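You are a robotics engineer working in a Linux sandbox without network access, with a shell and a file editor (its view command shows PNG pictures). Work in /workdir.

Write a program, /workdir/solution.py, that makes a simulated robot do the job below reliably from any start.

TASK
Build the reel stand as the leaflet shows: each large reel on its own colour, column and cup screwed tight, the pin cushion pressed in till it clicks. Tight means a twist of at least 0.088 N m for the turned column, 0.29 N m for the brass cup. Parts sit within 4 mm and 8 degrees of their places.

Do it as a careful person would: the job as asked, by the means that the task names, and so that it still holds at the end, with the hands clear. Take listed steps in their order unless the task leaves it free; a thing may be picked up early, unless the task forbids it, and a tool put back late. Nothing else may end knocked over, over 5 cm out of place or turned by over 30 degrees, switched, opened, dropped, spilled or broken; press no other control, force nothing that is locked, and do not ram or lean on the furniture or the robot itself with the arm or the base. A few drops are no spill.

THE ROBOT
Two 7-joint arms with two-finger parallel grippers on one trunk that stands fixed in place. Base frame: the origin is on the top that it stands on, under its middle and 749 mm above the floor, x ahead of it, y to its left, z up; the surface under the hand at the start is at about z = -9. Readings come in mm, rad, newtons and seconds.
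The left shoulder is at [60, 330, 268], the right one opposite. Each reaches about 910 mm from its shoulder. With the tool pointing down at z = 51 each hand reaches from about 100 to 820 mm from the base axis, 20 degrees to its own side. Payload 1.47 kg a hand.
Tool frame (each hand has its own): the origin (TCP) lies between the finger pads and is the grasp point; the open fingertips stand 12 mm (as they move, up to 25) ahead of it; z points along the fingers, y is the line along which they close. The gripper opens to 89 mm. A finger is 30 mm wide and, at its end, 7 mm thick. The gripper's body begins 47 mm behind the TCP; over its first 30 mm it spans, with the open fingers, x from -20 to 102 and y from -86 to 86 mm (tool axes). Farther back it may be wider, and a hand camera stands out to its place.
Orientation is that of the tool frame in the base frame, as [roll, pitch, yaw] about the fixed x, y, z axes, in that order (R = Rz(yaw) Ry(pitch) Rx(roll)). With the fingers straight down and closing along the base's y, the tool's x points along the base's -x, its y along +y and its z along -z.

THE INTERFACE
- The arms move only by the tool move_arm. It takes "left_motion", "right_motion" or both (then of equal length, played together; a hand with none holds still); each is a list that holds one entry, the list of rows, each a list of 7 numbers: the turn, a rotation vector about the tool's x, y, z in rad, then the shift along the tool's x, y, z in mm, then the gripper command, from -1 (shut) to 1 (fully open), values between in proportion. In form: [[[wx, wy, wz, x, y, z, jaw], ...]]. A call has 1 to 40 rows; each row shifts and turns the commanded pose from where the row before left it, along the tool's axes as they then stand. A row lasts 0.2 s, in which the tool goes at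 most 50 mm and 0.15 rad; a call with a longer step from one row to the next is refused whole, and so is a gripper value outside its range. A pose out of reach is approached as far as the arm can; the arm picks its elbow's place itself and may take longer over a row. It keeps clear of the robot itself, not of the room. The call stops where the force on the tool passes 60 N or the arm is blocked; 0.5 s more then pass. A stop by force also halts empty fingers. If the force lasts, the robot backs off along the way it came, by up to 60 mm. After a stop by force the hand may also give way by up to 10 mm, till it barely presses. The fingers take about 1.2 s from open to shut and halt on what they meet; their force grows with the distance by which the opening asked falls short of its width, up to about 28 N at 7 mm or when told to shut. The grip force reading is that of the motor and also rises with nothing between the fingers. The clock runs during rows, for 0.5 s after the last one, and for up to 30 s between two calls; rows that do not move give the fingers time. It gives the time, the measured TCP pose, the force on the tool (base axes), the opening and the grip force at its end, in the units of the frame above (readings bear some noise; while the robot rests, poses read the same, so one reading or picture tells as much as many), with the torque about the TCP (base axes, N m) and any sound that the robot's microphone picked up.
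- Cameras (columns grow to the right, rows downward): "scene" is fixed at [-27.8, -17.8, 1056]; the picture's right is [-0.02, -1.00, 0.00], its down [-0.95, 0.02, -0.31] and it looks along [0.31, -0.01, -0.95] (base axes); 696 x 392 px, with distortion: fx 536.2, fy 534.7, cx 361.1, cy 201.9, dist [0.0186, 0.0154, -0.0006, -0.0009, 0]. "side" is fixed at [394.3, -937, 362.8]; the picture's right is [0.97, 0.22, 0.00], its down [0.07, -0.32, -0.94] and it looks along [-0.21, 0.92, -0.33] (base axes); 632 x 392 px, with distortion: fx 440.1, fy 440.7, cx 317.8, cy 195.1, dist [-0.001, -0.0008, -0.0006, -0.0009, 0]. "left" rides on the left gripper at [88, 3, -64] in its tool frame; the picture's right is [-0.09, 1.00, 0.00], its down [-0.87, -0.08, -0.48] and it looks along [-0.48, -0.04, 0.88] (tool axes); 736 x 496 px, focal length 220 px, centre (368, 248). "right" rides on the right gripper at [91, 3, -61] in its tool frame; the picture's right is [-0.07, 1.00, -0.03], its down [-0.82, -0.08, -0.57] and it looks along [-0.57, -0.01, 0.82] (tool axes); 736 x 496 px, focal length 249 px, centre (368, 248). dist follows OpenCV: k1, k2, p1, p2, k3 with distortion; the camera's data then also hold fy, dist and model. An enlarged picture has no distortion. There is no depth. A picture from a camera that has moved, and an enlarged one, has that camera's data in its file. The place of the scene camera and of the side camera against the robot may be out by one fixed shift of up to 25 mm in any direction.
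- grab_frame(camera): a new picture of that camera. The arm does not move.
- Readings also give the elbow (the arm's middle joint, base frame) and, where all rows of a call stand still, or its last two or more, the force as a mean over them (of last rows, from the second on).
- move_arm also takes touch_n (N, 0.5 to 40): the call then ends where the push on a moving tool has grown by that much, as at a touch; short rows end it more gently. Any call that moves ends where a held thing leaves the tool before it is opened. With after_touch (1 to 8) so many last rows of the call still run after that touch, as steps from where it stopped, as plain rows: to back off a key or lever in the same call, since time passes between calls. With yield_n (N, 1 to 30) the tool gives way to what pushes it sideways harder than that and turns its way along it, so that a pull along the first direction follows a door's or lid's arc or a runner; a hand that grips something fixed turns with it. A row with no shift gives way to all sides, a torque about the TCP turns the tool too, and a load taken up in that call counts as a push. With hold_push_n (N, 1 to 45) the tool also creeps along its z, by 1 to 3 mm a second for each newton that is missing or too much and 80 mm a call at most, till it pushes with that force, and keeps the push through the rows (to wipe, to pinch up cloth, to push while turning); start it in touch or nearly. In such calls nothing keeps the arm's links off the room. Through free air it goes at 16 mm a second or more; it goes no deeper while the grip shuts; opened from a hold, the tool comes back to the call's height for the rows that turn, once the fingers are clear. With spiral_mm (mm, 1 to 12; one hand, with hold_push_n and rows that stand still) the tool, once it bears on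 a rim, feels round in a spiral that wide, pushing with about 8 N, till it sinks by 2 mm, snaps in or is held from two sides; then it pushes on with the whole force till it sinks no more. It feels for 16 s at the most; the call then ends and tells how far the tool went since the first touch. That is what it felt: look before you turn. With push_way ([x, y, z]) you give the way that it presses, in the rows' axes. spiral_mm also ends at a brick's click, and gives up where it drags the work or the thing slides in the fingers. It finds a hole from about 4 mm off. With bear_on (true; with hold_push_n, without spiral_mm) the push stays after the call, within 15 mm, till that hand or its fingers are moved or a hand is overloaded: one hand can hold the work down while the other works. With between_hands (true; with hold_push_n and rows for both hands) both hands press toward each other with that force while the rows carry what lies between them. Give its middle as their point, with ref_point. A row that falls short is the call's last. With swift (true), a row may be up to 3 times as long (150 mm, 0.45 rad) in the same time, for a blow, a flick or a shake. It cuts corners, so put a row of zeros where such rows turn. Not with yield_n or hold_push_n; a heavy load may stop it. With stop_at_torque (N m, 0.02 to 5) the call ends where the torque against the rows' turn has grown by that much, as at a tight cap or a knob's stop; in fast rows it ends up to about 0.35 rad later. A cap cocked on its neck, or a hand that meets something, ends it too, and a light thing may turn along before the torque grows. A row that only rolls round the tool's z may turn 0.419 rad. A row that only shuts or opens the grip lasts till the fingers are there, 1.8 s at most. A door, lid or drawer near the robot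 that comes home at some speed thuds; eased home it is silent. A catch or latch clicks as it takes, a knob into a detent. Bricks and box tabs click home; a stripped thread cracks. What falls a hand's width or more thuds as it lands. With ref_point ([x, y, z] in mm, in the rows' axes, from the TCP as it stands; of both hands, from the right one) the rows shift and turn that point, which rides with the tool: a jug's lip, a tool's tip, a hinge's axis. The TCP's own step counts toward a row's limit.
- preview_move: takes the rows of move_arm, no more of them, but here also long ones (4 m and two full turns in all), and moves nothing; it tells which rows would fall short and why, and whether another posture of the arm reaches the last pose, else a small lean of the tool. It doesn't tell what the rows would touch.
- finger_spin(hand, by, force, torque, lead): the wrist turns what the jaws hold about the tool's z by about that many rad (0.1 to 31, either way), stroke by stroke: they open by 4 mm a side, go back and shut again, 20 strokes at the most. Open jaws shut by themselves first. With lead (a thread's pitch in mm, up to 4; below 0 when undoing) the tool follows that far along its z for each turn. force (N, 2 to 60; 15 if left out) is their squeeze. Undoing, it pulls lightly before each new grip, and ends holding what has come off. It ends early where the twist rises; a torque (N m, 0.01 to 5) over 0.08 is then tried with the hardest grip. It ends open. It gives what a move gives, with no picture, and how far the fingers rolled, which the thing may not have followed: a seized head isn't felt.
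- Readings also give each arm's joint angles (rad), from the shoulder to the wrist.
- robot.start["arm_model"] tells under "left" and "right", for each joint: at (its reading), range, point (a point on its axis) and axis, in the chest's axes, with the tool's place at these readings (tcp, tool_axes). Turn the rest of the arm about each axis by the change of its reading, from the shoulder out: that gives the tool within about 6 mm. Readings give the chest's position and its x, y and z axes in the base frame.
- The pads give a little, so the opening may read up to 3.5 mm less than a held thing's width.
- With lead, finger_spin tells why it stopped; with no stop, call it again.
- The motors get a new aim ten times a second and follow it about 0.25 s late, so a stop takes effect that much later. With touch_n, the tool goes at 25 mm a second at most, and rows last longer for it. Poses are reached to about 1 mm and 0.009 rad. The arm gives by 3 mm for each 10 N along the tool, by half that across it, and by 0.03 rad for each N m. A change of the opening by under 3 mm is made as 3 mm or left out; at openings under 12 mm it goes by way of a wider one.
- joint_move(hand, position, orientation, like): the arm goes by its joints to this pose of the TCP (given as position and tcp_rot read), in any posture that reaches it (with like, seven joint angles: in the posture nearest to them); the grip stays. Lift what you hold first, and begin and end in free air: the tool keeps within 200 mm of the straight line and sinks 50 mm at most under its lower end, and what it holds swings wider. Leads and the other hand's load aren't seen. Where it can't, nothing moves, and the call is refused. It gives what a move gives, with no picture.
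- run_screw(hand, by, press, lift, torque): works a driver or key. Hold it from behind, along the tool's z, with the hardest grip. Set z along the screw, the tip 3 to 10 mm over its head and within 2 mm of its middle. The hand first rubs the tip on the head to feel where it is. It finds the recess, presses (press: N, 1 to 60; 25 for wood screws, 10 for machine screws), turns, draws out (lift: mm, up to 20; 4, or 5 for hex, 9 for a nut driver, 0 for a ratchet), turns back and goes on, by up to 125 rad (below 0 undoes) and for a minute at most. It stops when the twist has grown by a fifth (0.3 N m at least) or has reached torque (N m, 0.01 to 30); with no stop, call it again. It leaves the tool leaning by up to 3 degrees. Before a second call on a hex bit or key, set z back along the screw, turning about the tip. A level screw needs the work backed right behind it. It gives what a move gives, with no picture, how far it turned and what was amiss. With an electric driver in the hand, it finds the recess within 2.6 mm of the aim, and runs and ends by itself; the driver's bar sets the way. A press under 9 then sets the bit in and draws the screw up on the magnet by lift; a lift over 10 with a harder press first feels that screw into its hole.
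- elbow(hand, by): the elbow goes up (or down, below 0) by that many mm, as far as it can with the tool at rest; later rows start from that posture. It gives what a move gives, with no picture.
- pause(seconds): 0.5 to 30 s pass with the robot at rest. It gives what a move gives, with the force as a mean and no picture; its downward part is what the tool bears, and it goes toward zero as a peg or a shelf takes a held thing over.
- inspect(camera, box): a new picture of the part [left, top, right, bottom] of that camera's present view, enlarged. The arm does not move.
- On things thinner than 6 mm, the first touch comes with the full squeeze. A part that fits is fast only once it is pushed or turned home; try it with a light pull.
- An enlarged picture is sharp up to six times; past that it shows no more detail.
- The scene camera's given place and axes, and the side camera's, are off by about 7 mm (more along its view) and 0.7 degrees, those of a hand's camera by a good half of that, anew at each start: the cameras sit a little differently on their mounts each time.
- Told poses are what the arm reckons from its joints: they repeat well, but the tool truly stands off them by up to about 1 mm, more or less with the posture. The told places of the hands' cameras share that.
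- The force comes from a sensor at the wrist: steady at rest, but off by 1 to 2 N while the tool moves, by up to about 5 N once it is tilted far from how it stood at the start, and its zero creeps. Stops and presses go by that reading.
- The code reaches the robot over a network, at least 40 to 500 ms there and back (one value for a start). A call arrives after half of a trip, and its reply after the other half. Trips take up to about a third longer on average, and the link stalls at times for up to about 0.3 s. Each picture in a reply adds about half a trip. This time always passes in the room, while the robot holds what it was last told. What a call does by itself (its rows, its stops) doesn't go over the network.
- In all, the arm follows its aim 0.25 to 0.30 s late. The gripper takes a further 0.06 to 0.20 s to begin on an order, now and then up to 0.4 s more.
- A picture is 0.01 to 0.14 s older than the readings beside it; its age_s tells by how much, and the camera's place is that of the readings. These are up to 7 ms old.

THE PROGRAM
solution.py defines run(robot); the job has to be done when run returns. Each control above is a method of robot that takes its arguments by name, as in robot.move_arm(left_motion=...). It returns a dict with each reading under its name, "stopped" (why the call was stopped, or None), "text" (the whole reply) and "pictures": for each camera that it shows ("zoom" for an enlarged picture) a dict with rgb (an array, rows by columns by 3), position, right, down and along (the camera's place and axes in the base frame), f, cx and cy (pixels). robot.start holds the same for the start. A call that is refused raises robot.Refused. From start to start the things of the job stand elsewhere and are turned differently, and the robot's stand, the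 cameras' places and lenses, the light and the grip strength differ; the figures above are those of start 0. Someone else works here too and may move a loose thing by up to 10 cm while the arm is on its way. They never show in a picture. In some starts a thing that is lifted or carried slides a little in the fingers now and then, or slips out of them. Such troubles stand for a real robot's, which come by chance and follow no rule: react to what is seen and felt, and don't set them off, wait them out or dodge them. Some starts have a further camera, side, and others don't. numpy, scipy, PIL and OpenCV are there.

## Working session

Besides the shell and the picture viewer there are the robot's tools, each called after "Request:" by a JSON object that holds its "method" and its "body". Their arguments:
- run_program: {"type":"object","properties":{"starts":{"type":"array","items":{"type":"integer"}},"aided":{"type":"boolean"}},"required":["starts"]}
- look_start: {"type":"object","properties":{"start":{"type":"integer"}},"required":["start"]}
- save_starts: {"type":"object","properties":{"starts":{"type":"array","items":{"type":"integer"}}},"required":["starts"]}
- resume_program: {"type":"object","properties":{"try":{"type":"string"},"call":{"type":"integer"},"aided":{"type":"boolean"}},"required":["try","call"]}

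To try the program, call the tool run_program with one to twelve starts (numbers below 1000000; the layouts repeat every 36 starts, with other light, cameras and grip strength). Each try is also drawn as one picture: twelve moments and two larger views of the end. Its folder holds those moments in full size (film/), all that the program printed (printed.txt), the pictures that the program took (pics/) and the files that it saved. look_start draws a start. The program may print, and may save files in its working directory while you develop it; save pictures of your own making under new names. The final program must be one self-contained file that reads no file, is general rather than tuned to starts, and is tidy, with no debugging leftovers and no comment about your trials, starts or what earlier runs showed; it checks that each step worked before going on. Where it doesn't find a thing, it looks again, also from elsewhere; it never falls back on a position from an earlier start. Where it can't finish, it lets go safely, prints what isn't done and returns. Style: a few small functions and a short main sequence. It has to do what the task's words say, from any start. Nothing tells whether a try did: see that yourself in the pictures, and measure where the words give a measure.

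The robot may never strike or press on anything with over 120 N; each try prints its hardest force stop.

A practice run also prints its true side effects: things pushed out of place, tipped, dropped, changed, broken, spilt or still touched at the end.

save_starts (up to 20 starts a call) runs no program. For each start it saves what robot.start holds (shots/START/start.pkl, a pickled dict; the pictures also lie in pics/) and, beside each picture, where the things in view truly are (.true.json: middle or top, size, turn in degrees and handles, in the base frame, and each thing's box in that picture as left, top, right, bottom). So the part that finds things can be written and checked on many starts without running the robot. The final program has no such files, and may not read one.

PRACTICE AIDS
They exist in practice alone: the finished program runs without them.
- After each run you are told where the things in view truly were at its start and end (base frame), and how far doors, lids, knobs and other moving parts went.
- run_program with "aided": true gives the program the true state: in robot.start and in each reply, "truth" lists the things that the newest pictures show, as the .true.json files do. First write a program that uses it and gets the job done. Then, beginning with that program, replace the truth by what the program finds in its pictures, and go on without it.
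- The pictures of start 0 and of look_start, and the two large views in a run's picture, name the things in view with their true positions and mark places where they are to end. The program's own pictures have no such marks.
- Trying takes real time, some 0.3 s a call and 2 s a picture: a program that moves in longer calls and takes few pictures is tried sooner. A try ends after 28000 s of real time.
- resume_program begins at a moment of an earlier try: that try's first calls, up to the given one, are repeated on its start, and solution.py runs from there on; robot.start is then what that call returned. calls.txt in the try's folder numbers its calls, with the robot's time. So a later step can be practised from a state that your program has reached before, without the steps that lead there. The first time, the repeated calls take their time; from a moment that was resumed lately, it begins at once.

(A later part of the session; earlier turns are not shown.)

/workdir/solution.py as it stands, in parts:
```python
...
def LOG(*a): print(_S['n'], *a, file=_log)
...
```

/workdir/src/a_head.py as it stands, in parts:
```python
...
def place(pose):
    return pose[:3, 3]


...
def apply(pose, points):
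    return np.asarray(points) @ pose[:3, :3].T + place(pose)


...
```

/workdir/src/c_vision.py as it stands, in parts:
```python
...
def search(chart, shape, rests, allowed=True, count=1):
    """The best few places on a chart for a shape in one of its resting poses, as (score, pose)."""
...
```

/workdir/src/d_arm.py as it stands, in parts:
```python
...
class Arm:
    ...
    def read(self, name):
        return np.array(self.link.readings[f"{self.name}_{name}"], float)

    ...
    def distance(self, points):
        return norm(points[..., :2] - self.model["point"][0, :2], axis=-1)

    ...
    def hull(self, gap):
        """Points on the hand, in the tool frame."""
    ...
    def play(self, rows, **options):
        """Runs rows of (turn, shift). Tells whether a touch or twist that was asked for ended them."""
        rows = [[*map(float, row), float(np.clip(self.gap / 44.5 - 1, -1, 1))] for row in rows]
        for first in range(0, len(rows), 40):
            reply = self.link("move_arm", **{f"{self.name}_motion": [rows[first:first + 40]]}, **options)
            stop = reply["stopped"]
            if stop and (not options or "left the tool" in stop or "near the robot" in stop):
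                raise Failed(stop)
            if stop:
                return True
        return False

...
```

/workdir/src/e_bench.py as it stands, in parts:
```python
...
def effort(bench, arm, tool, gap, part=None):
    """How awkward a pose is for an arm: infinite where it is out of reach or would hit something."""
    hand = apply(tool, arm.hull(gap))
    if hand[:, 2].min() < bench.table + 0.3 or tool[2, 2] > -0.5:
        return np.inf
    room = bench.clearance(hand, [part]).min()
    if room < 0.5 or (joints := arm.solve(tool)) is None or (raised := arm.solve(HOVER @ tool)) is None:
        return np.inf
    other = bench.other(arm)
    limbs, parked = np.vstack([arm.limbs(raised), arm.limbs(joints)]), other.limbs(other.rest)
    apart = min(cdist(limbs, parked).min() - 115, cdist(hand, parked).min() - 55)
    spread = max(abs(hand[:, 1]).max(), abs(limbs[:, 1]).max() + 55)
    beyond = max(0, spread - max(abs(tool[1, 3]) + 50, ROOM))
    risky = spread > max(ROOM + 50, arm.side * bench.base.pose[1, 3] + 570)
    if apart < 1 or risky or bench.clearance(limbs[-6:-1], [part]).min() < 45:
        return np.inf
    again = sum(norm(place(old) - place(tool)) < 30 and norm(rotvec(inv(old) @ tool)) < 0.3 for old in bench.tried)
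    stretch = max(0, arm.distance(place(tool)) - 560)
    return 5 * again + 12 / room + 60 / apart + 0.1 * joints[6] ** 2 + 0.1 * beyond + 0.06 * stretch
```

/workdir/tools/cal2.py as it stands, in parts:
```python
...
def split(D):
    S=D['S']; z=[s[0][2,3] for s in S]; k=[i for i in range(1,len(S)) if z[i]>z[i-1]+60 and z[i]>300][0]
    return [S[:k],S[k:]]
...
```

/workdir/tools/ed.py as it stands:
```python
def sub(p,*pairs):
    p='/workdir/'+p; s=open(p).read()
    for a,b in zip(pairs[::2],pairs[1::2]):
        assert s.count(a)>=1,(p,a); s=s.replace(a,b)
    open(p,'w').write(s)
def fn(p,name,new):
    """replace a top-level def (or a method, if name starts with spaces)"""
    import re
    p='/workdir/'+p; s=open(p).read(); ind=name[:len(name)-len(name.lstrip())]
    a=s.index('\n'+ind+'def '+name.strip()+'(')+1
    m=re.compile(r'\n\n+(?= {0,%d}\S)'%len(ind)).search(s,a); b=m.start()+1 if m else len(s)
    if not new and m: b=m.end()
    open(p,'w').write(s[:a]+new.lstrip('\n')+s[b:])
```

View /workdir/runs/054_start328/film.png

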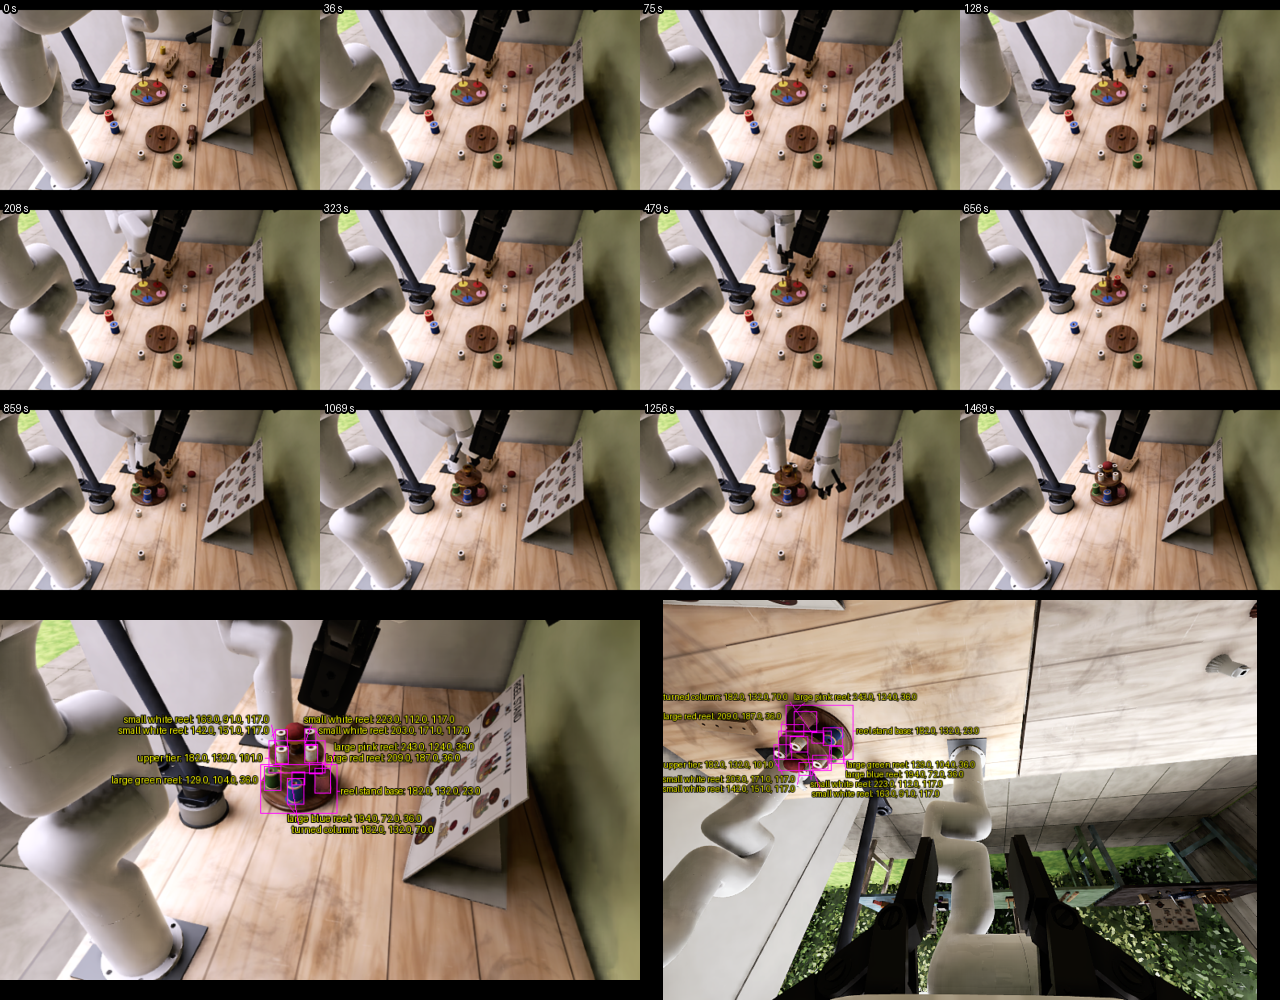

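```bash
cd /workdir; grep -H "on the robot\|near the robot\|hand on \|arm on \|on the other" runs/0[2-5]*/log.txt | cut -c1-190 | sed 's/  */ /g' | tail -20; python3 - <<'E'
import re,glob,numpy as np
rows=[]
for f in sorted(glob.glob('/workdir/runs/0[3-5]*/log.txt')):
    L=open(f).read().split('\n')
    for i,l in enumerate(L):
        m=re.search(r'hover (.*) (left|right) \[(.*?)\] tilt (\S+) rank (\d+) cost (\S+)',l)
        if m:
            p=np.array(m[3].split(),float); d=np.hypot(p[0]-60,p[1]-(330 if m[2]=='left' else -330))
            if d<150: rows.append((round(d),f[14:26],m[1],m[2],p.round().tolist(),m[4],m[6],[re.sub(' +',' ',x)[:50] for x in L[i+1:i+5] if 'took' in x or 'FAILED' in x or 'short' in x][:1]))
for r in sorted(rows)[:40]: print(*r)
E
```

```text
runs/028_start213/log.txt:1398 l p [56.0, 224.2, 400.4] j7 0.014 F [1.8, 0.1, -1.2] Tz 0.1 o 88.8 g 0.1 the arm was blocked (forearm on somethi
runs/028_start213/log.txt:1398 FAILED in glide stopped in row 1 (left hand): the arm was blocked (forearm on something outside); the commanded pose is now the measured one q 0.29
runs/028_start213/log.txt:1398 FAILED in hover stopped in row 1 (left hand): the arm was blocked (forearm on something outside); the commanded pose is now the measured one q 0.29
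runs/028_start213/log.txt:1470 l p [56.3, 224.5, 400.5] j7 0.009 F [1.9, -0.2, -1.0] Tz 0.08 o 88.8 g 0.0 the arm was blocked (forearm on somethi
runs/028_start213/log.txt:1470 FAILED in glide stopped in row 1 (left hand): the arm was blocked (forearm on something outside); the commanded pose is now the measured one q 0.28
runs/028_start213/log.txt:1470 FAILED in hover stopped in row 1 (left hand): the arm was blocked (forearm on something outside); the commanded pose is now the measured one q 0.28
runs/040_start253/log.txt:651 l p [633.9, 370.1, 172.1] j7 -2.463 F [0.7, -0.7, 0.5] Tz -0.03 o 88.8 g 0.1 the arm was blocked (hand on something 
runs/040_start253/log.txt:651 FAILED in glide stopped (left hand): the arm was blocked (hand on something outside); the commanded pose is now the measured one left [653.9 442.8 106.5] [-0.2 
runs/040_start253/log.txt:651 FAILED in hover stopped (left hand): the arm was blocked (hand on something outside); the commanded pose is now the measured one q 0.52
runs/040_start253/log.txt:694 l p [636.0, 371.1, 168.1] j7 -2.494 F [0.7, -0.4, 0.3] Tz 0.0 o 88.8 g 0.0 the arm was blocked (hand on something 
runs/040_start253/log.txt:694 FAILED in glide stopped (left hand): the arm was blocked (hand on something outside); the commanded pose is now the measured one left [653.3 442.3 106.5] [-0.2 
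runs/040_start253/log.txt:694 FAILED in hover stopped (left hand): the arm was blocked (hand on something outside); the commanded pose is now the measured one q 0.67
runs/040_start253/log.txt:737 l p [646.3, 371.2, 171.7] j7 -2.478 F [0.7, -0.4, 0.1] Tz -0.01 o 88.8 g 0.1 the arm was blocked (hand on something 
runs/040_start253/log.txt:737 FAILED in glide stopped (left hand): the arm was blocked (hand on something outside); the commanded pose is now the measured one left [654.2 441.9 106.5] [-0.2 
runs/040_start253/log.txt:737 FAILED in hover stopped (left hand): the arm was blocked (hand on something outside); the commanded pose is now the measured one q 0.66
runs/043_start305/log.txt:4 r p [474.7, -89.7, 336.6] j7 -2.618 F [-0.4, 0.2, -0.1] Tz 0.0 o 89.0 g 0.1 the arm was blocked (forearm on somethi
runs/052_start328/log.txt:126 l p [99.4, 240.1, 93.4] j7 -0.187 F [0.7, -0.5, -0.1] Tz 0.03 o 34.8 g 0.0 the arm was blocked (arm near the robot
runs/053_start328/log.txt:3 l p [99.0, 240.5, 80.3] j7 -0.183 F [0.6, -0.4, -0.2] Tz 0.01 o 34.8 g 0.0 the arm was blocked (arm near the robot
runs/054_start328/log.txt:125 l p [99.0, 240.6, 58.0] j7 -0.166 F [0.8, -1.1, -0.3] Tz -0.02 o 34.8 g 0.1 the arm was blocked (hand on the robot'
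runs/054_start328/log.txt:174 l p [98.6, 240.4, 64.9] j7 -0.185 F [1.1, -1.8, -0.7] Tz -0.03 o 34.8 g 0.1 touch (hand on the robot's body)
97 052_start328 the small reel left [99.0, 241.0, 30.0] 0.45 15.0 ['126 FAILED in take the fingers were held up on the']
97 054_start328 the small reel left [99.0, 241.0, 30.0] 0.45 15.3 ['125 FAILED in take the fingers were held up on the']
97 054_start328 the small reel left [99.0, 241.0, 30.0] 0.45 19.9 ['174 ["left hand out of reach, approached as far as']
103 035_start184 the small reel left [101.0, 236.0, 28.0] 0.45 16.7 ['123 took 25.3 of 25.5 off [ 0.3 0.2 -0. ]']
107 043_start310 the large reel left [106.0, 233.0, 40.0] 0.45 7.5 ['314 took 34.6 of 35.5 off [ 0.1 -0.2 -0.1]']
109 054_start343 the pin left [142.0, 401.0, 51.0] 0.80 24.8 ['691 took 7.2 of 7.1 off [-0.1 0.1 0.3]']
110 035_start199 the pin left [144.0, 401.0, 51.0] 0.80 24.1 ['754 took 7.2 of 7.2 off [-0.3 0.6 -0.4]']
112 033_start200 the large reel left [44.0, 219.0, 38.0] 0.80 14.9 ['105 FAILED in glide the hand has no clear way left']
112 035_start199 the large reel left [108.0, 228.0, 46.0] 0.45 7.2 ['282 took 35.2 of 35.8 off [-0.3 -0.4 0.3]']
112 054_start343 the large reel left [107.0, 229.0, 46.0] 0.45 7.2 ['277 took 35.3 of 35.7 off [0.5 0.1 0.4]']
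113 051_start317 the small reel right [149.0, -261.0, 40.0] 0.45 8.4 ['1000 took 24.3 of 24.6 off [-0.1 -0.4 -0.1]']
114 033_start213 the small reel left [57.0, 216.0, 36.0] 0.80 13.4 []
117 043_start306 the large reel left [176.0, 314.0, 44.0] 0.45 7.0 ['343 took 34.0 of 34.2 off [-0. 0.1 -0.4]']
118 051_start323 the large reel right [160.0, -391.0, 46.0] 0.60 12.7 ['510 took 32.5 of 34.2 off [-0.8 -0.1 -0.2]']
118 052_start324 the large reel right [176.0, -352.0, 39.0] 0.45 7.3 ['304 took 36.0 of 36.5 off [ 0.5 -0.3 0.1]']
120 051_start288 the cushion left [122.0, 227.0, 30.0] 0.45 9.4 ['1118 took 45.6 of 45.8 off [-0.7 -0.2 -0.4]']
122 042_start260 the large reel left [174.0, 375.0, 44.0] 0.45 7.7 ['265 took 31.4 of 33.5 off [ 0.4 0.4 -0.1]']
123 054_start332 the large reel left [175.0, 374.0, 44.0] 0.45 8.0 ['274 took 33.2 of 33.2 off [ 0. -0. -1.1]']
124 043_start306 the large reel left [73.0, 207.0, 44.0] 0.45 7.1 ['365 took 33.2 of 34.2 off [0.1 0.3 0.6]']
126 043_start309 the cushion left [117.0, 218.0, 29.0] 0.45 9.2 ['1022 took 45.9 of 45.6 off [ 0.2 -0.4 0.4]']
126 054_start333 the large reel right [172.0, -272.0, 42.0] 0.45 7.4 ['363 took 32.0 of 32.2 off [-0.3 0.1 -0.7]']
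127 042_start261 the large reel right [173.0, -271.0, 43.0] 0.45 7.4 ['378 took 31.9 of 32.4 off [-0. -0.1 -0.6]']
127 051_start290 the cushion left [176.0, 279.0, 35.0] 0.45 9.0 ['1036 took 41.6 of 41.5 off [ 0.4 -0.2 -0.1]']
127 052_start326 the cushion left [176.0, 279.0, 34.0] 0.45 9.0 ['804 took 42.4 of 41.5 off [ 0.2 -0.6 -0.6]']
129 042_start258 the large reel right [188.0, -313.0, 40.0] 0.45 7.7 ['267 took 34.9 of 34.9 off [ 0.1 -0.4 0.1]']
129 052_start330 the large reel right [188.0, -314.0, 40.0] 0.45 7.8 ['261 took 32.9 of 34.8 off [ 0.1 0.2 -0.1]']
131 054_start343 the pin left [175.0, 393.0, 53.0] 0.45 13.2 ['620 took 7.2 of 7.1 off [ 0.7 -0.5 -0.2]']
132 035_start199 the pin left [175.0, 394.0, 53.0] 0.45 13.7 ['672 took 7.2 of 7.2 off [-0.6 -0.4 0.7]']
134 054_start344 the cushion left [194.0, 321.0, 32.0] 0.45 8.8 ['1003 took 39.9 of 39.6 off [-0. 0.1 -0.3]']
135 042_start265 the small reel left [190.0, 366.0, 40.0] 0.45 8.3 ['876 took 22.9 of 24.3 off [-0.3 -0.6 0.4]']
135 054_start337 the small reel left [190.0, 368.0, 40.0] 0.45 8.3 ['668 took 24.0 of 24.3 off [-0.1 0. -0.5]']
137 035_start200 the cushion left [196.0, 320.0, 32.0] 0.45 8.7 ['842 took 40.0 of 39.5 off [-0.3 0.4 0.1]']
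137 051_start289 the small reel left [125.0, 210.0, 39.0] 0.30 6.1 ['1000 took 24.3 of 24.9 off [ 0.4 0. -0. ]']
138 052_start325 the small reel left [123.0, 207.0, 38.0] 0.30 6.0 ['699 took 24.8 of 24.8 off [-0. 0.6 0. ]']
139 052_start324 the large reel right [194.0, -292.0, 39.0] 0.45 7.1 ['258 FAILED in take the fingers did not get hold q ']
140 051_start288 the large reel right [195.0, -293.0, 40.0] 0.45 7.1 ['263 took 35.7 of 36.2 off [-0.4 0.1 -0.1]']
145 051_start323 the large reel left [185.0, 403.0, 46.0] 0.45 8.6 ['384 took 33.9 of 34.2 off [ 0.4 0.3 -0.1]']
146 040_start257 the small reel right [184.0, -408.0, 38.0] 0.45 9.6 ['1115 took 23.6 of 24.8 off [-0. 0.3 0.1]']
148 043_start304 the large reel right [200.0, -377.0, 43.0] 0.45 7.3 ['374 took 34.0 of 34.8 off [ 0.1 -0.1 -0.2]']
148 052_start329 the small reel right [185.0, -409.0, 37.0] 0.45 9.6 ['756 took 23.5 of 24.9 off [-0.4 0.2 0.6]']
```

```bash
cd /workdir; python3 - <<'E'
exec(open('/workdir/tools/ed.py').read())
sub('src/d_arm.py','"near the robot" in stop','"robot\'s body" in stop')
sub('src/e_bench.py','''    hand = apply(tool, arm.hull(gap))
    if hand[:, 2].min() < bench.table + 0.3 or tool[2, 2] > -0.5:
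''','''    hand, reach = apply(tool, arm.hull(gap)), arm.distance(place(tool))
    if hand[:, 2].min() < bench.table + 0.3 or tool[2, 2] > -0.5 or reach < 102:
''','''    stretch = max(0, arm.distance(place(tool)) - 560)
    return 5 * again + 12 / room + 60 / apart + 0.1 * joints[6] ** 2 + 0.1 * beyond + 0.06 * stretch''','''    strain = max(0, 0.06 * (reach - 560), 2 * (108 - reach))
    return 5 * again + 12 / room + 60 / apart + 0.1 * joints[6] ** 2 + 0.1 * beyond + strain''')
E
tools/mk; grep -c crack runs/0[45]*/log.txt | grep -v ":0"; C=19 timeout 560 tools/simall 4 19 20 22 33 | cut -c1-300
```

```text
1471 /workdir/solution.py
4 97s ext 718 598 y 519 b 133 | small reel r (105,239) c22/3 l-0.5; column r (416,-78) c22/6 l-1.6
19 86s ext 578 516 y 395 b 42 | pin l (144,398) c22/14 l-0.8
20 83s ext 610 491 y 432 b 145 | column l (357,287) c19/10 l-0.6; small reel l (160,-314) c21/20 l-0.5
22 93s ext 463 454 y 332 b -41 | 
33 88s ext 509 454 y 241 b -73 | column r (444,-11) c21/5 l-1.6
```

```bash
cd /workdir; tools/mk; grep -c "LOG\|pickle\|truth\|open(" solution.py; awk 'length>120' solution.py; cp solution.py /tmp/final_55.py
```

```text
1471 /workdir/solution.py
0
```

Request:
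{"method": "run_program", "body": {"starts": [347,349,350,351,352,355,356,357,360,364]}}

```text
start 347: the program ran to its end; ended at 1476 s after 958 calls; force stops 0; side effects: none; picture: runs/055_start347/film.png
truly, at the start (base frame, mm): reel stand base middle [319.0, 7.0, 23.0], turned -96.0 degrees; large red reel middle [506.0, -270.0, 18.0], turned 161.0 degrees; large yellow reel middle [162.0, 37.0, 18.0], turned -179.0 degrees; large green reel middle [318.0, 272.0, 18.0], turned -150.0 degrees; large blue reel middle [171.0, 344.0, 18.0], turned 170.0 degrees; large pink reel middle [472.0, 59.0, 18.0], turned 152.0 degrees; upper tier middle [218.0, -251.0, 10.0], turned -62.0 degrees; brass pin middle [363.0, -144.0, 23.0], turned 79.0 degrees; small white reel middle [438.0, -297.0, 11.0], turned -178.0 degrees; brass pin middle [381.0, -175.0, 23.0], turned -8.0 degrees; small white reel middle [455.0, 270.0, 11.0], turned -7.0 degrees; brass pin middle [399.0, -206.0, 23.0], turned 5.0 degrees; small white reel middle [261.0, 168.0, 11.0], turned 159.0 degrees; brass pin middle [417.0, -237.0, 23.0], turned 175.0 degrees; small white reel middle [101.0, -236.0, 11.0], turned 6.0 degrees; turned column middle [396.0, 158.0, 11.0], turned -55.0 degrees
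truly, at the end (base frame, mm): reel stand base middle [316.0, 7.0, 23.0], turned -93.0 degrees; large red reel middle [255.0, 10.0, 36.0], turned -133.0 degrees; large yellow reel middle [294.0, -48.0, 36.0], turned 136.0 degrees; large green reel middle [362.0, -30.0, 36.0], turned 161.0 degrees; large blue reel middle [366.0, 40.0, 36.0], turned -142.0 degrees; large pink reel middle [301.0, 64.0, 36.0], turned -153.0 degrees; upper tier middle [316.0, 8.0, 99.0], turned -4.0 degrees; brass pin middle [273.0, 11.0, 110.0], turned 51.0 degrees; small white reel middle [360.0, 5.0, 115.0], turned -126.0 degrees; brass pin middle [313.0, -36.0, 110.0], turned 40.0 degrees; small white reel middle [314.0, -36.0, 115.0], turned -79.0 degrees; brass pin middle [359.0, 5.0, 110.0], turned -18.0 degrees; small white reel middle [319.0, 52.0, 115.0], turned 101.0 degrees; brass pin middle [319.0, 52.0, 110.0], turned -105.0 degrees; small white reel middle [273.0, 11.0, 115.0], turned 134.0 degrees; turned column middle [316.0, 7.0, 69.0], turned 78.0 degrees
small reel: the small reel is not where it was seen
The reel stand is built.

start 349: the program ran to its end; ended at 1497 s after 985 calls; force stops 0; side effects: none; picture: runs/055_start349/film.png
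truly, at the start (base frame, mm): reel stand base middle [313.0, 12.0, 23.0], turned -94.0 degrees; large red reel middle [472.0, 111.0, 18.0], turned 21.0 degrees; large yellow reel middle [301.0, -333.0, 18.0], turned 52.0 degrees; large green reel middle [358.0, 203.0, 18.0], turned -179.0 degrees; large blue reel middle [150.0, 224.0, 18.0], turned -15.0 degrees; large pink reel middle [76.0, 155.0, 18.0], turned 123.0 degrees; upper tier middle [241.0, -200.0, 9.0], turned -67.0 degrees; brass pin middle [501.0, -83.0, 23.0], turned 9.0 degrees; small white reel middle [379.0, -195.0, 10.0], turned -84.0 degrees; brass pin middle [490.0, -121.0, 23.0], turned -33.0 degrees; small white reel middle [462.0, 311.0, 10.0], turned 23.0 degrees; brass pin middle [480.0, -158.0, 23.0], turned -90.0 degrees; small white reel middle [418.0, -291.0, 10.0], turned 55.0 degrees; brass pin middle [469.0, -195.0, 23.0], turned -6.0 degrees; small white reel middle [156.0, 35.0, 10.0], turned 107.0 degrees; turned column middle [195.0, 137.0, 10.0], turned -117.0 degrees
truly, at the end (base frame, mm): reel stand base middle [315.0, 10.0, 23.0], turned -94.0 degrees; large red reel middle [251.0, 15.0, 37.0], turned 29.0 degrees; large yellow reel middle [290.0, -50.0, 37.0], turned 122.0 degrees; large green reel middle [364.0, -32.0, 37.0], turned 104.0 degrees; large blue reel middle [369.0, 44.0, 37.0], turned 43.0 degrees; large pink reel middle [300.0, 74.0, 37.0], turned 47.0 degrees; upper tier middle [315.0, 10.0, 106.0], turned -94.0 degrees; brass pin middle [268.0, 14.0, 118.0], turned -23.0 degrees; small white reel middle [312.0, -37.0, 123.0], turned -25.0 degrees; brass pin middle [312.0, -37.0, 118.0], turned 16.0 degrees; small white reel middle [319.0, 57.0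, 123.0], turned -59.0 degrees; brass pin middle [362.0, 6.0, 118.0], turned -113.0 degrees; small white reel middle [362.0, 6.0, 123.0], turned 13.0 degrees; brass pin middle [319.0, 57.0, 118.0], turned 51.0 degrees; small white reel middle [268.0, 13.0, 123.0], turned 161.0 degrees; turned column middle [315.0, 10.0, 73.0], turned 116.0 degrees
tier: the fingers did not get hold
cup: stopped in row 6 (right hand): the held thing left the tool; the commanded pose is now the measured one
The reel stand is built.

start 350: the program ran to its end; ended at 1504 s after 915 calls; force stops 0; side effects: none; picture: runs/055_start350/film.png
truly, at the start (base frame, mm): reel stand base middle [295.0, 87.0, 23.0], turned -86.0 degrees; large red reel middle [454.0, 364.0, 18.0], turned -7.0 degrees; large yellow reel middle [312.0, 434.0, 18.0], turned 144.0 degrees; large green reel middle [563.0, -112.0, 18.0], turned -79.0 degrees; large blue reel middle [503.0, -151.0, 18.0], turned 113.0 degrees; large pink reel middle [157.0, 429.0, 18.0], turned 112.0 degrees; upper tier middle [260.0, -212.0, 11.0], turned -44.0 degrees; brass pin middle [390.0, -55.0, 23.0], turned 70.0 degrees; small white reel middle [401.0, -245.0, 11.0], turned -61.0 degrees; brass pin middle [391.0, -90.0, 23.0], turned -10.0 degrees; small white reel middle [296.0, -352.0, 11.0], turned 91.0 degrees; brass pin middle [392.0, -124.0, 23.0], turned 90.0 degrees; small white reel middle [180.0, 272.0, 11.0], turned 116.0 degrees; brass pin middle [394.0, -159.0, 23.0], turned -178.0 degrees; small white reel middle [468.0, -208.0, 11.0], turned -19.0 degrees; turned column middle [457.0, 95.0, 11.0], turned -100.0 degrees
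truly, at the end (base frame, mm): reel stand base middle [300.0, 91.0, 23.0], turned -86.0 degrees; large red reel middle [244.0, 86.0, 35.0], turned -21.0 degrees; large yellow reel middle [286.0, 35.0, 35.0], turned 122.0 degrees; large green reel middle [349.0, 60.0, 35.0], turned -5.0 degrees; large blue reel middle [344.0, 127.0, 35.0], turned 162.0 degrees; large pink reel middle [280.0, 144.0, 35.0], turned 76.0 degrees; upper tier middle [301.0, 91.0, 97.0], turned 4.0 degrees; brass pin middle [259.0, 88.0, 107.0], turned 129.0 degrees; small white reel middle [304.0, 50.0, 112.0], turned 18.0 degrees; brass pin middle [304.0, 49.0, 107.0], turned 24.0 degrees; small white reel middle [298.0, 133.0, 112.0], turned -155.0 degrees; brass pin middle [343.0, 94.0, 107.0], turned 59.0 degrees; small white reel middle [260.0, 88.0, 112.0], turned 138.0 degrees; brass pin middle [298.0, 133.0, 107.0], turned -120.0 degrees; small white reel middle [343.0, 94.0, 112.0], turned 4.0 degrees; turned column middle [300.0, 91.0, 67.0], turned 50.0 degrees
large reel: the large reel does not go home
The reel stand is built.

start 351: the program ran to its end; ended at 1573 s after 930 calls; force stops 0; side effects: none; picture: runs/055_start351/film.png
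truly, at the start (base frame, mm): reel stand base middle [255.0, 122.0, 26.0], turned 77.0 degrees; large red reel middle [528.0, -127.0, 21.0], turned -91.0 degrees; large yellow reel middle [476.0, -67.0, 21.0], turned -132.0 degrees; large green reel middle [544.0, -243.0, 21.0], turned 175.0 degrees; large blue reel middle [333.0, 267.0, 21.0], turned 136.0 degrees; large pink reel middle [268.0, 376.0, 21.0], turned -87.0 degrees; upper tier middle [144.0, -170.0, 13.0], turned -101.0 degrees; brass pin middle [382.0, -75.0, 26.0], turned -35.0 degrees; small white reel middle [419.0, 212.0, 14.0], turned 0.0 degrees; brass pin middle [397.0, -109.0, 26.0], turned -49.0 degrees; small white reel middle [192.0, 339.0, 14.0], turned 88.0 degrees; brass pin middle [412.0, -144.0, 26.0], turned -87.0 degrees; small white reel middle [416.0, 399.0, 14.0], turned -63.0 degrees; brass pin middle [427.0, -178.0, 26.0], turned -127.0 degrees; small white reel middle [461.0, -284.0, 14.0], turned 126.0 degrees; turned column middle [429.0, 311.0, 14.0], turned -122.0 degrees
truly, at the end (base frame, mm): reel stand base middle [256.0, 122.0, 26.0], turned 78.0 degrees; large red reel middle [317.0, 108.0, 40.0], turned 38.0 degrees; large yellow reel middle [288.0, 177.0, 40.0], turned -128.0 degrees; large green reel middle [215.0, 169.0, 40.0], turned -17.0 degrees; large blue reel middle [199.0, 96.0, 40.0], turned 108.0 degrees; large pink reel middle [262.0, 61.0, 40.0], turned -106.0 degrees; upper tier middle [256.0, 122.0, 107.0], turned -20.0 degrees; brass pin middle [299.0, 106.0, 118.0], turned -8.0 degrees; small white reel middle [298.0, 106.0, 123.0], turned 33.0 degrees; brass pin middle [271.0, 165.0, 118.0], turned 70.0 degrees; small white reel middle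 [272.0, 165.0, 123.0], turned 158.0 degrees; brass pin middle [213.0, 137.0, 118.0], turned 31.0 degrees; small white reel middle [212.0, 137.0, 123.0], turned -95.0 degrees; brass pin middle [240.0, 79.0, 118.0], turned -82.0 degrees; small white reel middle [241.0, 78.0, 123.0], turned -171.0 degrees; turned column middle [256.0, 122.0, 74.0], turned 160.0 degrees
large reel: the fingers did not get hold
The reel stand is built.

start 352: the program ran to its end; ended at 1484 s after 884 calls; force stops 0; side effects: none; picture: runs/055_start352/film.png
truly, at the start (base frame, mm): reel stand base middle [270.0, 60.0, 27.0], turned -97.0 degrees; large red reel middle [426.0, -314.0, 21.0], turned 69.0 degrees; large yellow reel middle [94.0, 144.0, 21.0], turned 32.0 degrees; large green reel middle [167.0, 179.0, 21.0], turned 100.0 degrees; large blue reel middle [291.0, 222.0, 21.0], turned 131.0 degrees; large pink reel middle [293.0, 382.0, 21.0], turned -110.0 degrees; upper tier middle [171.0, -140.0, 13.0], turned 36.0 degrees; brass pin middle [403.0, -92.0, 27.0], turned -97.0 degrees; small white reel middle [501.0, 298.0, 14.0], turned -136.0 degrees; brass pin middle [396.0, -128.0, 27.0], turned 114.0 degrees; small white reel middle [397.0, 407.0, 14.0], turned -11.0 degrees; brass pin middle [388.0, -165.0, 27.0], turned -121.0 degrees; small white reel middle [317.0, -128.0, 14.0], turned -119.0 degrees; brass pin middle [381.0, -202.0, 27.0], turned -89.0 degrees; small white reel middle [314.0, -304.0, 14.0], turned 178.0 degrees; turned column middle [380.0, 232.0, 14.0], turned -163.0 degrees
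truly, at the end (base frame, mm): reel stand base middle [271.0, 59.0, 27.0], turned -97.0 degrees; large red reel middle [210.0, 67.0, 40.0], turned 116.0 degrees; large yellow reel middle [245.0, 2.0, 40.0], turned -118.0 degrees; large green reel middle [317.0, 16.0, 40.0], turned 139.0 degrees; large blue reel middle [326.0, 88.0, 40.0], turned 130.0 degrees; large pink reel middle [260.0, 120.0, 40.0], turned -177.0 degrees; upper tier middle [271.0, 59.0, 107.0], turned 74.0 degrees; brass pin middle [228.0, 71.0, 118.0], turned -64.0 degrees; small white reel middle [259.0, 16.0, 123.0], turned 140.0 degrees; brass pin middle [259.0, 15.0, 118.0], turned 150.0 degrees; small white reel middle [284.0, 103.0, 123.0], turned -133.0 degrees; brass pin middle [315.0, 47.0, 118.0], turned -171.0 degrees; small white reel middle [228.0, 71.0, 123.0], turned -117.0 degrees; brass pin middle [284.0, 103.0, 118.0], turned -34.0 degrees; small white reel middle [315.0, 48.0, 123.0], turned 125.0 degrees; turned column middle [271.0, 59.0, 75.0], turned -61.0 degrees
The reel stand is built.

start 355: the program ran to its end; ended at 1401 s after 850 calls; force stops 0; side effects: none; picture: runs/055_start355/film.png
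truly, at the start (base frame, mm): reel stand base middle [254.0, 21.0, 24.0], turned 96.0 degrees; large red reel middle [319.0, -212.0, 19.0], turned -98.0 degrees; large yellow reel middle [360.0, 211.0, 19.0], turned -99.0 degrees; large green reel middle [177.0, 178.0, 19.0], turned 169.0 degrees; large blue reel middle [382.0, 357.0, 19.0], turned 137.0 degrees; large pink reel middle [330.0, 310.0, 19.0], turned 76.0 degrees; upper tier middle [217.0, -232.0, 11.0], turned 170.0 degrees; brass pin middle [375.0, -83.0, 24.0], turned -142.0 degrees; small white reel middle [76.0, 147.0, 12.0], turned 138.0 degrees; brass pin middle [376.0, -116.0, 24.0], turned 152.0 degrees; small white reel middle [118.0, -35.0, 12.0], turned -24.0 degrees; brass pin middle [377.0, -150.0, 24.0], turned 170.0 degrees; small white reel middle [168.0, 240.0, 12.0], turned -173.0 degrees; brass pin middle [378.0, -184.0, 24.0], turned -13.0 degrees; small white reel middle [361.0, -380.0, 12.0], turned -104.0 degrees; turned column middle [394.0, 54.0, 12.0], turned 75.0 degrees
truly, at the end (base frame, mm): reel stand base middle [256.0, 19.0, 24.0], turned 96.0 degrees; large red reel middle [312.0, 24.0, 36.0], turned -93.0 degrees; large yellow reel middle [269.0, 73.0, 36.0], turned -109.0 degrees; large green reel middle [208.0, 47.0, 36.0], turned 73.0 degrees; large blue reel middle [214.0, -19.0, 36.0], turned 2.0 degrees; large pink reel middle [278.0, -33.0, 36.0], turned 38.0 degrees; upper tier middle [256.0, 19.0, 96.0], turned -174.0 degrees; brass pin middle [297.0, 23.0, 106.0], turned 163.0 degrees; small white reel middle [214.0, 15.0, 111.0], turned 1.0 degrees; brass pin middle [252.0, 60.0, 106.0], turned 120.0 degrees; small white reel middle [296.0,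 23.0, 111.0], turned 23.0 degrees; brass pin middle [215.0, 15.0, 106.0], turned 151.0 degrees; small white reel middle [251.0, 60.0, 111.0], turned 158.0 degrees; brass pin middle [260.0, -22.0, 106.0], turned 60.0 degrees; small white reel middle [259.0, -22.0, 111.0], turned 5.0 degrees; turned column middle [256.0, 19.0, 67.0], turned -148.0 degrees
The reel stand is built.

start 356: the program ran to its end; ended at 1270 s after 808 calls; force stops 0; side effects: none; picture: runs/055_start356/film.png
truly, at the start (base frame, mm): reel stand base middle [279.0, 170.0, 20.0], turned -7.0 degrees; large red reel middle [486.0, 315.0, 15.0], turned 3.0 degrees; large yellow reel middle [420.0, 149.0, 15.0], turned -117.0 degrees; large green reel middle [426.0, 295.0, 15.0], turned 15.0 degrees; large blue reel middle [398.0, 75.0, 15.0], turned 6.0 degrees; large pink reel middle [481.0, 69.0, 15.0], turned -82.0 degrees; upper tier middle [198.0, -51.0, 7.0], turned 85.0 degrees; brass pin middle [385.0, -38.0, 20.0], turned 39.0 degrees; small white reel middle [192.0, -202.0, 8.0], turned 166.0 degrees; brass pin middle [374.0, -72.0, 20.0], turned -22.0 degrees; small white reel middle [369.0, 311.0, 8.0], turned 109.0 degrees; brass pin middle [363.0, -106.0, 20.0], turned -141.0 degrees; small white reel middle [304.0, -182.0, 8.0], turned -131.0 degrees; brass pin middle [352.0, -140.0, 20.0], turned 16.0 degrees; small white reel middle [459.0, -43.0, 8.0], turned 120.0 degrees; turned column middle [272.0, 339.0, 8.0], turned 180.0 degrees
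truly, at the end (base frame, mm): reel stand base middle [279.0, 169.0, 20.0], turned -7.0 degrees; large red reel middle [273.0, 109.0, 33.0], turned -107.0 degrees; large yellow reel middle [334.0, 144.0, 33.0], turned -97.0 degrees; large green reel middle [320.0, 212.0, 33.0], turned 49.0 degrees; large blue reel middle [250.0, 221.0, 33.0], turned 1.0 degrees; large pink reel middle [222.0, 157.0, 33.0], turned -53.0 degrees; upper tier middle [280.0, 168.0, 96.0], turned 174.0 degrees; brass pin middle [275.0, 125.0, 107.0], turned 102.0 degrees; small white reel middle [237.0, 172.0, 112.0], turned -115.0 degrees; brass pin middle [323.0, 163.0, 107.0], turned 45.0 degrees; small white reel middle [276.0, 125.0, 112.0], turned -16.0 degrees; brass pin middle [285.0, 211.0, 107.0], turned -165.0 degrees; small white reel middle [286.0, 212.0, 112.0], turned -102.0 degrees; brass pin middle [237.0, 173.0, 107.0], turned 80.0 degrees; small white reel middle [323.0, 164.0, 112.0], turned 147.0 degrees; turned column middle [279.0, 169.0, 66.0], turned 143.0 degrees
The reel stand is built.

start 357: the program ran to its end; ended at 1370 s after 853 calls; force stops 0; side effects: none; picture: runs/055_start357/film.png
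truly, at the start (base frame, mm): reel stand base middle [271.0, -73.0, 25.0], turned -101.0 degrees; large red reel middle [337.0, 144.0, 20.0], turned 91.0 degrees; large yellow reel middle [325.0, 241.0, 20.0], turned 102.0 degrees; large green reel middle [274.0, -381.0, 20.0], turned -21.0 degrees; large blue reel middle [432.0, -141.0, 20.0], turned -26.0 degrees; large pink reel middle [219.0, 174.0, 20.0], turned 120.0 degrees; upper tier middle [213.0, -256.0, 12.0], turned 70.0 degrees; brass pin middle [423.0, -246.0, 25.0], turned 69.0 degrees; small white reel middle [482.0, -200.0, 13.0], turned -73.0 degrees; brass pin middle [418.0, -281.0, 25.0], turned -135.0 degrees; small white reel middle [151.0, 94.0, 13.0], turned 127.0 degrees; brass pin middle [413.0, -316.0, 25.0], turned -145.0 degrees; small white reel middle [53.0, 226.0, 13.0], turned -162.0 degrees; brass pin middle [408.0, -351.0, 25.0], turned -53.0 degrees; small white reel middle [174.0, -463.0, 13.0], turned -3.0 degrees; turned column middle [428.0, -10.0, 13.0], turned 178.0 degrees
truly, at the end (base frame, mm): reel stand base middle [266.0, -77.0, 25.0], turned -107.0 degrees; large red reel middle [210.0, -60.0, 38.0], turned 106.0 degrees; large yellow reel middle [233.0, -126.0, 38.0], turned -1.0 degrees; large green reel middle [303.0, -124.0, 38.0], turned -59.0 degrees; large blue reel middle [321.0, -58.0, 38.0], turned 50.0 degrees; large pink reel middle [266.0, -19.0, 38.0], turned 56.0 degrees; upper tier middle [266.0, -77.0, 101.0], turned 73.0 degrees; brass pin middle [225.0, -64.0, 111.0], turned 41.0 degrees; small white reel middle [254.0, -118.0, 116.0], turned -61.0 degrees; brass pin middle [253.0, -118.0, 111.0], turned -73.0 degrees; small white reel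 middle [225.0, -64.0, 116.0], turned 114.0 degrees; brass pin middle [307.0, -89.0, 112.0], turned -172.0 degrees; small white reel middle [306.0, -89.0, 116.0], turned 100.0 degrees; brass pin middle [278.0, -36.0, 111.0], turned 27.0 degrees; small white reel middle [279.0, -36.0, 116.0], turned -92.0 degrees; turned column middle [266.0, -77.0, 70.0], turned 77.0 degrees
tier: the fingers did not get hold
The reel stand is built.

start 360: the program ran to its end; ended at 1446 s after 920 calls; force stops 0; side effects: none; picture: runs/055_start360/film.png
truly, at the start (base frame, mm): reel stand base middle [267.0, 66.0, 20.0], turned -102.0 degrees; large red reel middle [193.0, -293.0, 15.0], turned 153.0 degrees; large yellow reel middle [274.0, 371.0, 15.0], turned -127.0 degrees; large green reel middle [458.0, -32.0, 15.0], turned 118.0 degrees; large blue reel middle [489.0, 334.0, 15.0], turned -112.0 degrees; large pink reel middle [503.0, 236.0, 15.0], turned 177.0 degrees; upper tier middle [201.0, -156.0, 6.0], turned -28.0 degrees; brass pin middle [367.0, 344.0, 20.0], turned -17.0 degrees; small white reel middle [387.0, -348.0, 7.0], turned 5.0 degrees; brass pin middle [348.0, 311.0, 20.0], turned -24.0 degrees; small white reel middle [452.0, 103.0, 7.0], turned 27.0 degrees; brass pin middle [328.0, 278.0, 20.0], turned -147.0 degrees; small white reel middle [261.0, -395.0, 7.0], turned -173.0 degrees; brass pin middle [308.0, 245.0, 20.0], turned -73.0 degrees; small white reel middle [455.0, 18.0, 7.0], turned -172.0 degrees; turned column middle [404.0, -227.0, 7.0], turned -83.0 degrees
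truly, at the end (base frame, mm): reel stand base middle [269.0, 64.0, 20.0], turned -101.0 degrees; large red reel middle [207.0, 76.0, 34.0], turned -23.0 degrees; large yellow reel middle [237.0, 9.0, 34.0], turned 167.0 degrees; large green reel middle [313.0, 18.0, 34.0], turned 121.0 degrees; large blue reel middle [327.0, 91.0, 34.0], turned -67.0 degrees; large pink reel middle [262.0, 127.0, 34.0], turned 142.0 degrees; upper tier middle [269.0, 64.0, 102.0], turned -11.0 degrees; brass pin middle [278.0, 110.0, 114.0], turned 56.0 degrees; small white reel middle [315.0, 55.0, 119.0], turned -11.0 degrees; brass pin middle [315.0, 55.0, 114.0], turned -41.0 degrees; small white reel middle [223.0, 72.0, 119.0], turned 63.0 degrees; brass pin middle [261.0, 18.0, 114.0], turned 108.0 degrees; small white reel middle [278.0, 109.0, 119.0], turned 37.0 degrees; brass pin middle [223.0, 73.0, 114.0], turned -90.0 degrees; small white reel middle [261.0, 18.0, 119.0], turned 153.0 degrees; turned column middle [269.0, 64.0, 69.0], turned 141.0 degrees
large reel: the large reel is not where it was seen
small reel: stopped in row 6 (right hand): the held thing left the tool; the commanded pose is now the measured one
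The reel stand is built.

start 364: the program ran to its end; ended at 1642 s after 900 calls; force stops 0; side effects: none; picture: runs/055_start364/film.png
truly, at the start (base frame, mm): reel stand base middle [182.0, 133.0, 23.0], turned 154.0 degrees; large red reel middle [72.0, -71.0, 18.0], turned 32.0 degrees; large yellow reel middle [151.0, 518.0, 18.0], turned 35.0 degrees; large green reel middle [386.0, -205.0, 18.0], turned 32.0 degrees; large blue reel middle [120.0, -123.0, 18.0], turned 95.0 degrees; large pink reel middle [446.0, 376.0, 18.0], turned 145.0 degrees; upper tier middle [308.0, -117.0, 9.0], turned -82.0 degrees; brass pin middle [241.0, 451.0, 23.0], turned 50.0 degrees; small white reel middle [345.0, 190.0, 10.0], turned -152.0 degrees; brass pin middle [235.0, 415.0, 23.0], turned 82.0 degrees; small white reel middle [92.0, 251.0, 10.0], turned -77.0 degrees; brass pin middle [228.0, 379.0, 23.0], turned -73.0 degrees; small white reel middle [360.0, 61.0, 10.0], turned 10.0 degrees; brass pin middle [222.0, 343.0, 23.0], turned -156.0 degrees; small white reel middle [258.0, -209.0, 10.0], turned -100.0 degrees; turned column middle [417.0, -96.0, 10.0], turned -87.0 degrees
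truly, at the end (base frame, mm): reel stand base middle [183.0, 132.0, 23.0], turned 154.0 degrees; large red reel middle [210.0, 186.0, 36.0], turned 156.0 degrees; large yellow reel middle [139.0, 173.0, 36.0], turned 16.0 degrees; large green reel middle [130.0, 103.0, 36.0], turned 60.0 degrees; large blue reel middle [194.0, 71.0, 36.0], turned 128.0 degrees; large pink reel middle [244.0, 123.0, 36.0], turned 131.0 degrees; upper tier middle [183.0, 131.0, 101.0], turned -27.0 degrees; brass pin middle [223.0, 111.0, 112.0], turned -126.0 degrees; small white reel middle [203.0, 171.0, 117.0], turned -89.0 degrees; brass pin middle [163.0, 91.0, 112.0], turned 110.0 degrees; small white reel middle [144.0, 151.0, 117.0], turned 77.0 degrees; brass pin middle [143.0, 151.0, 112.0], turned -65.0 degrees; small white reel middle [163.0, 90.0, 117.0], turned 108.0 degrees; brass pin middle [203.0, 171.0, 112.0], turned 64.0 degrees; small white reel middle [223.0, 110.0, 117.0], turned 53.0 degrees; turned column middle [183.0, 132.0, 70.0], turned -137.0 degrees
large reel: the fingers did not get hold
The reel stand is built.
```

```bash
cd /workdir; ls runs/055_start352/pics | grep png | tr '\n' ' ' | sed 's/_zoom.png//g'; echo; cat runs/055_start352/pics/$(ls runs/055_start352/pics | grep json | tail -1); echo; for s in 351 352; do awk '{if($4!=p){if(p)printf "%s:%s×%d ",f,substr(p,1,3),n; n=0; f=$1}; p=$4; n++}' runs/055_start$s/calls.txt | tr ' ' '\n' | awk -F× '$2>=10' | tr '\n' ' '; echo; done
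```

```text
000_left.png 000_right.png 000_scene.png 000_side.png 001_left.png 002_right.png 028 031 035 038 049 052 056 059 070 075 080 083 088 093 097 105 108 112 116 121 125 128 139 167 178 284 285 292 304 310 311 318 330 336 337 344 355 362 363 372 382 388 389 395 405 411 412 419 429 436 437 446 456 465 466 477 678 679 683 694 700 701 709 720 726 727 732 742 748 749 754 764 770 771 780 790 796 797 802 811 817 818 826 835 841 842 852 864 870 871 875 888 898 903 909 914 915 919 920 921 925 926 927 931 932 933 937 938 939 
{"position": [341.8, 31.4, 339.1], "right": [-0.8204, -0.5717, 0.0022], "down": [-0.4721, 0.6796, 0.5615], "along": [-0.3225, 0.4597, -0.8275], "f": 1653.9, "cx": 291.2, "cy": 600.8, "age_s": 0.052}
154:mov×104 489:mov×147 840:mov×14 
150:mov×97 429:mov×195 
```

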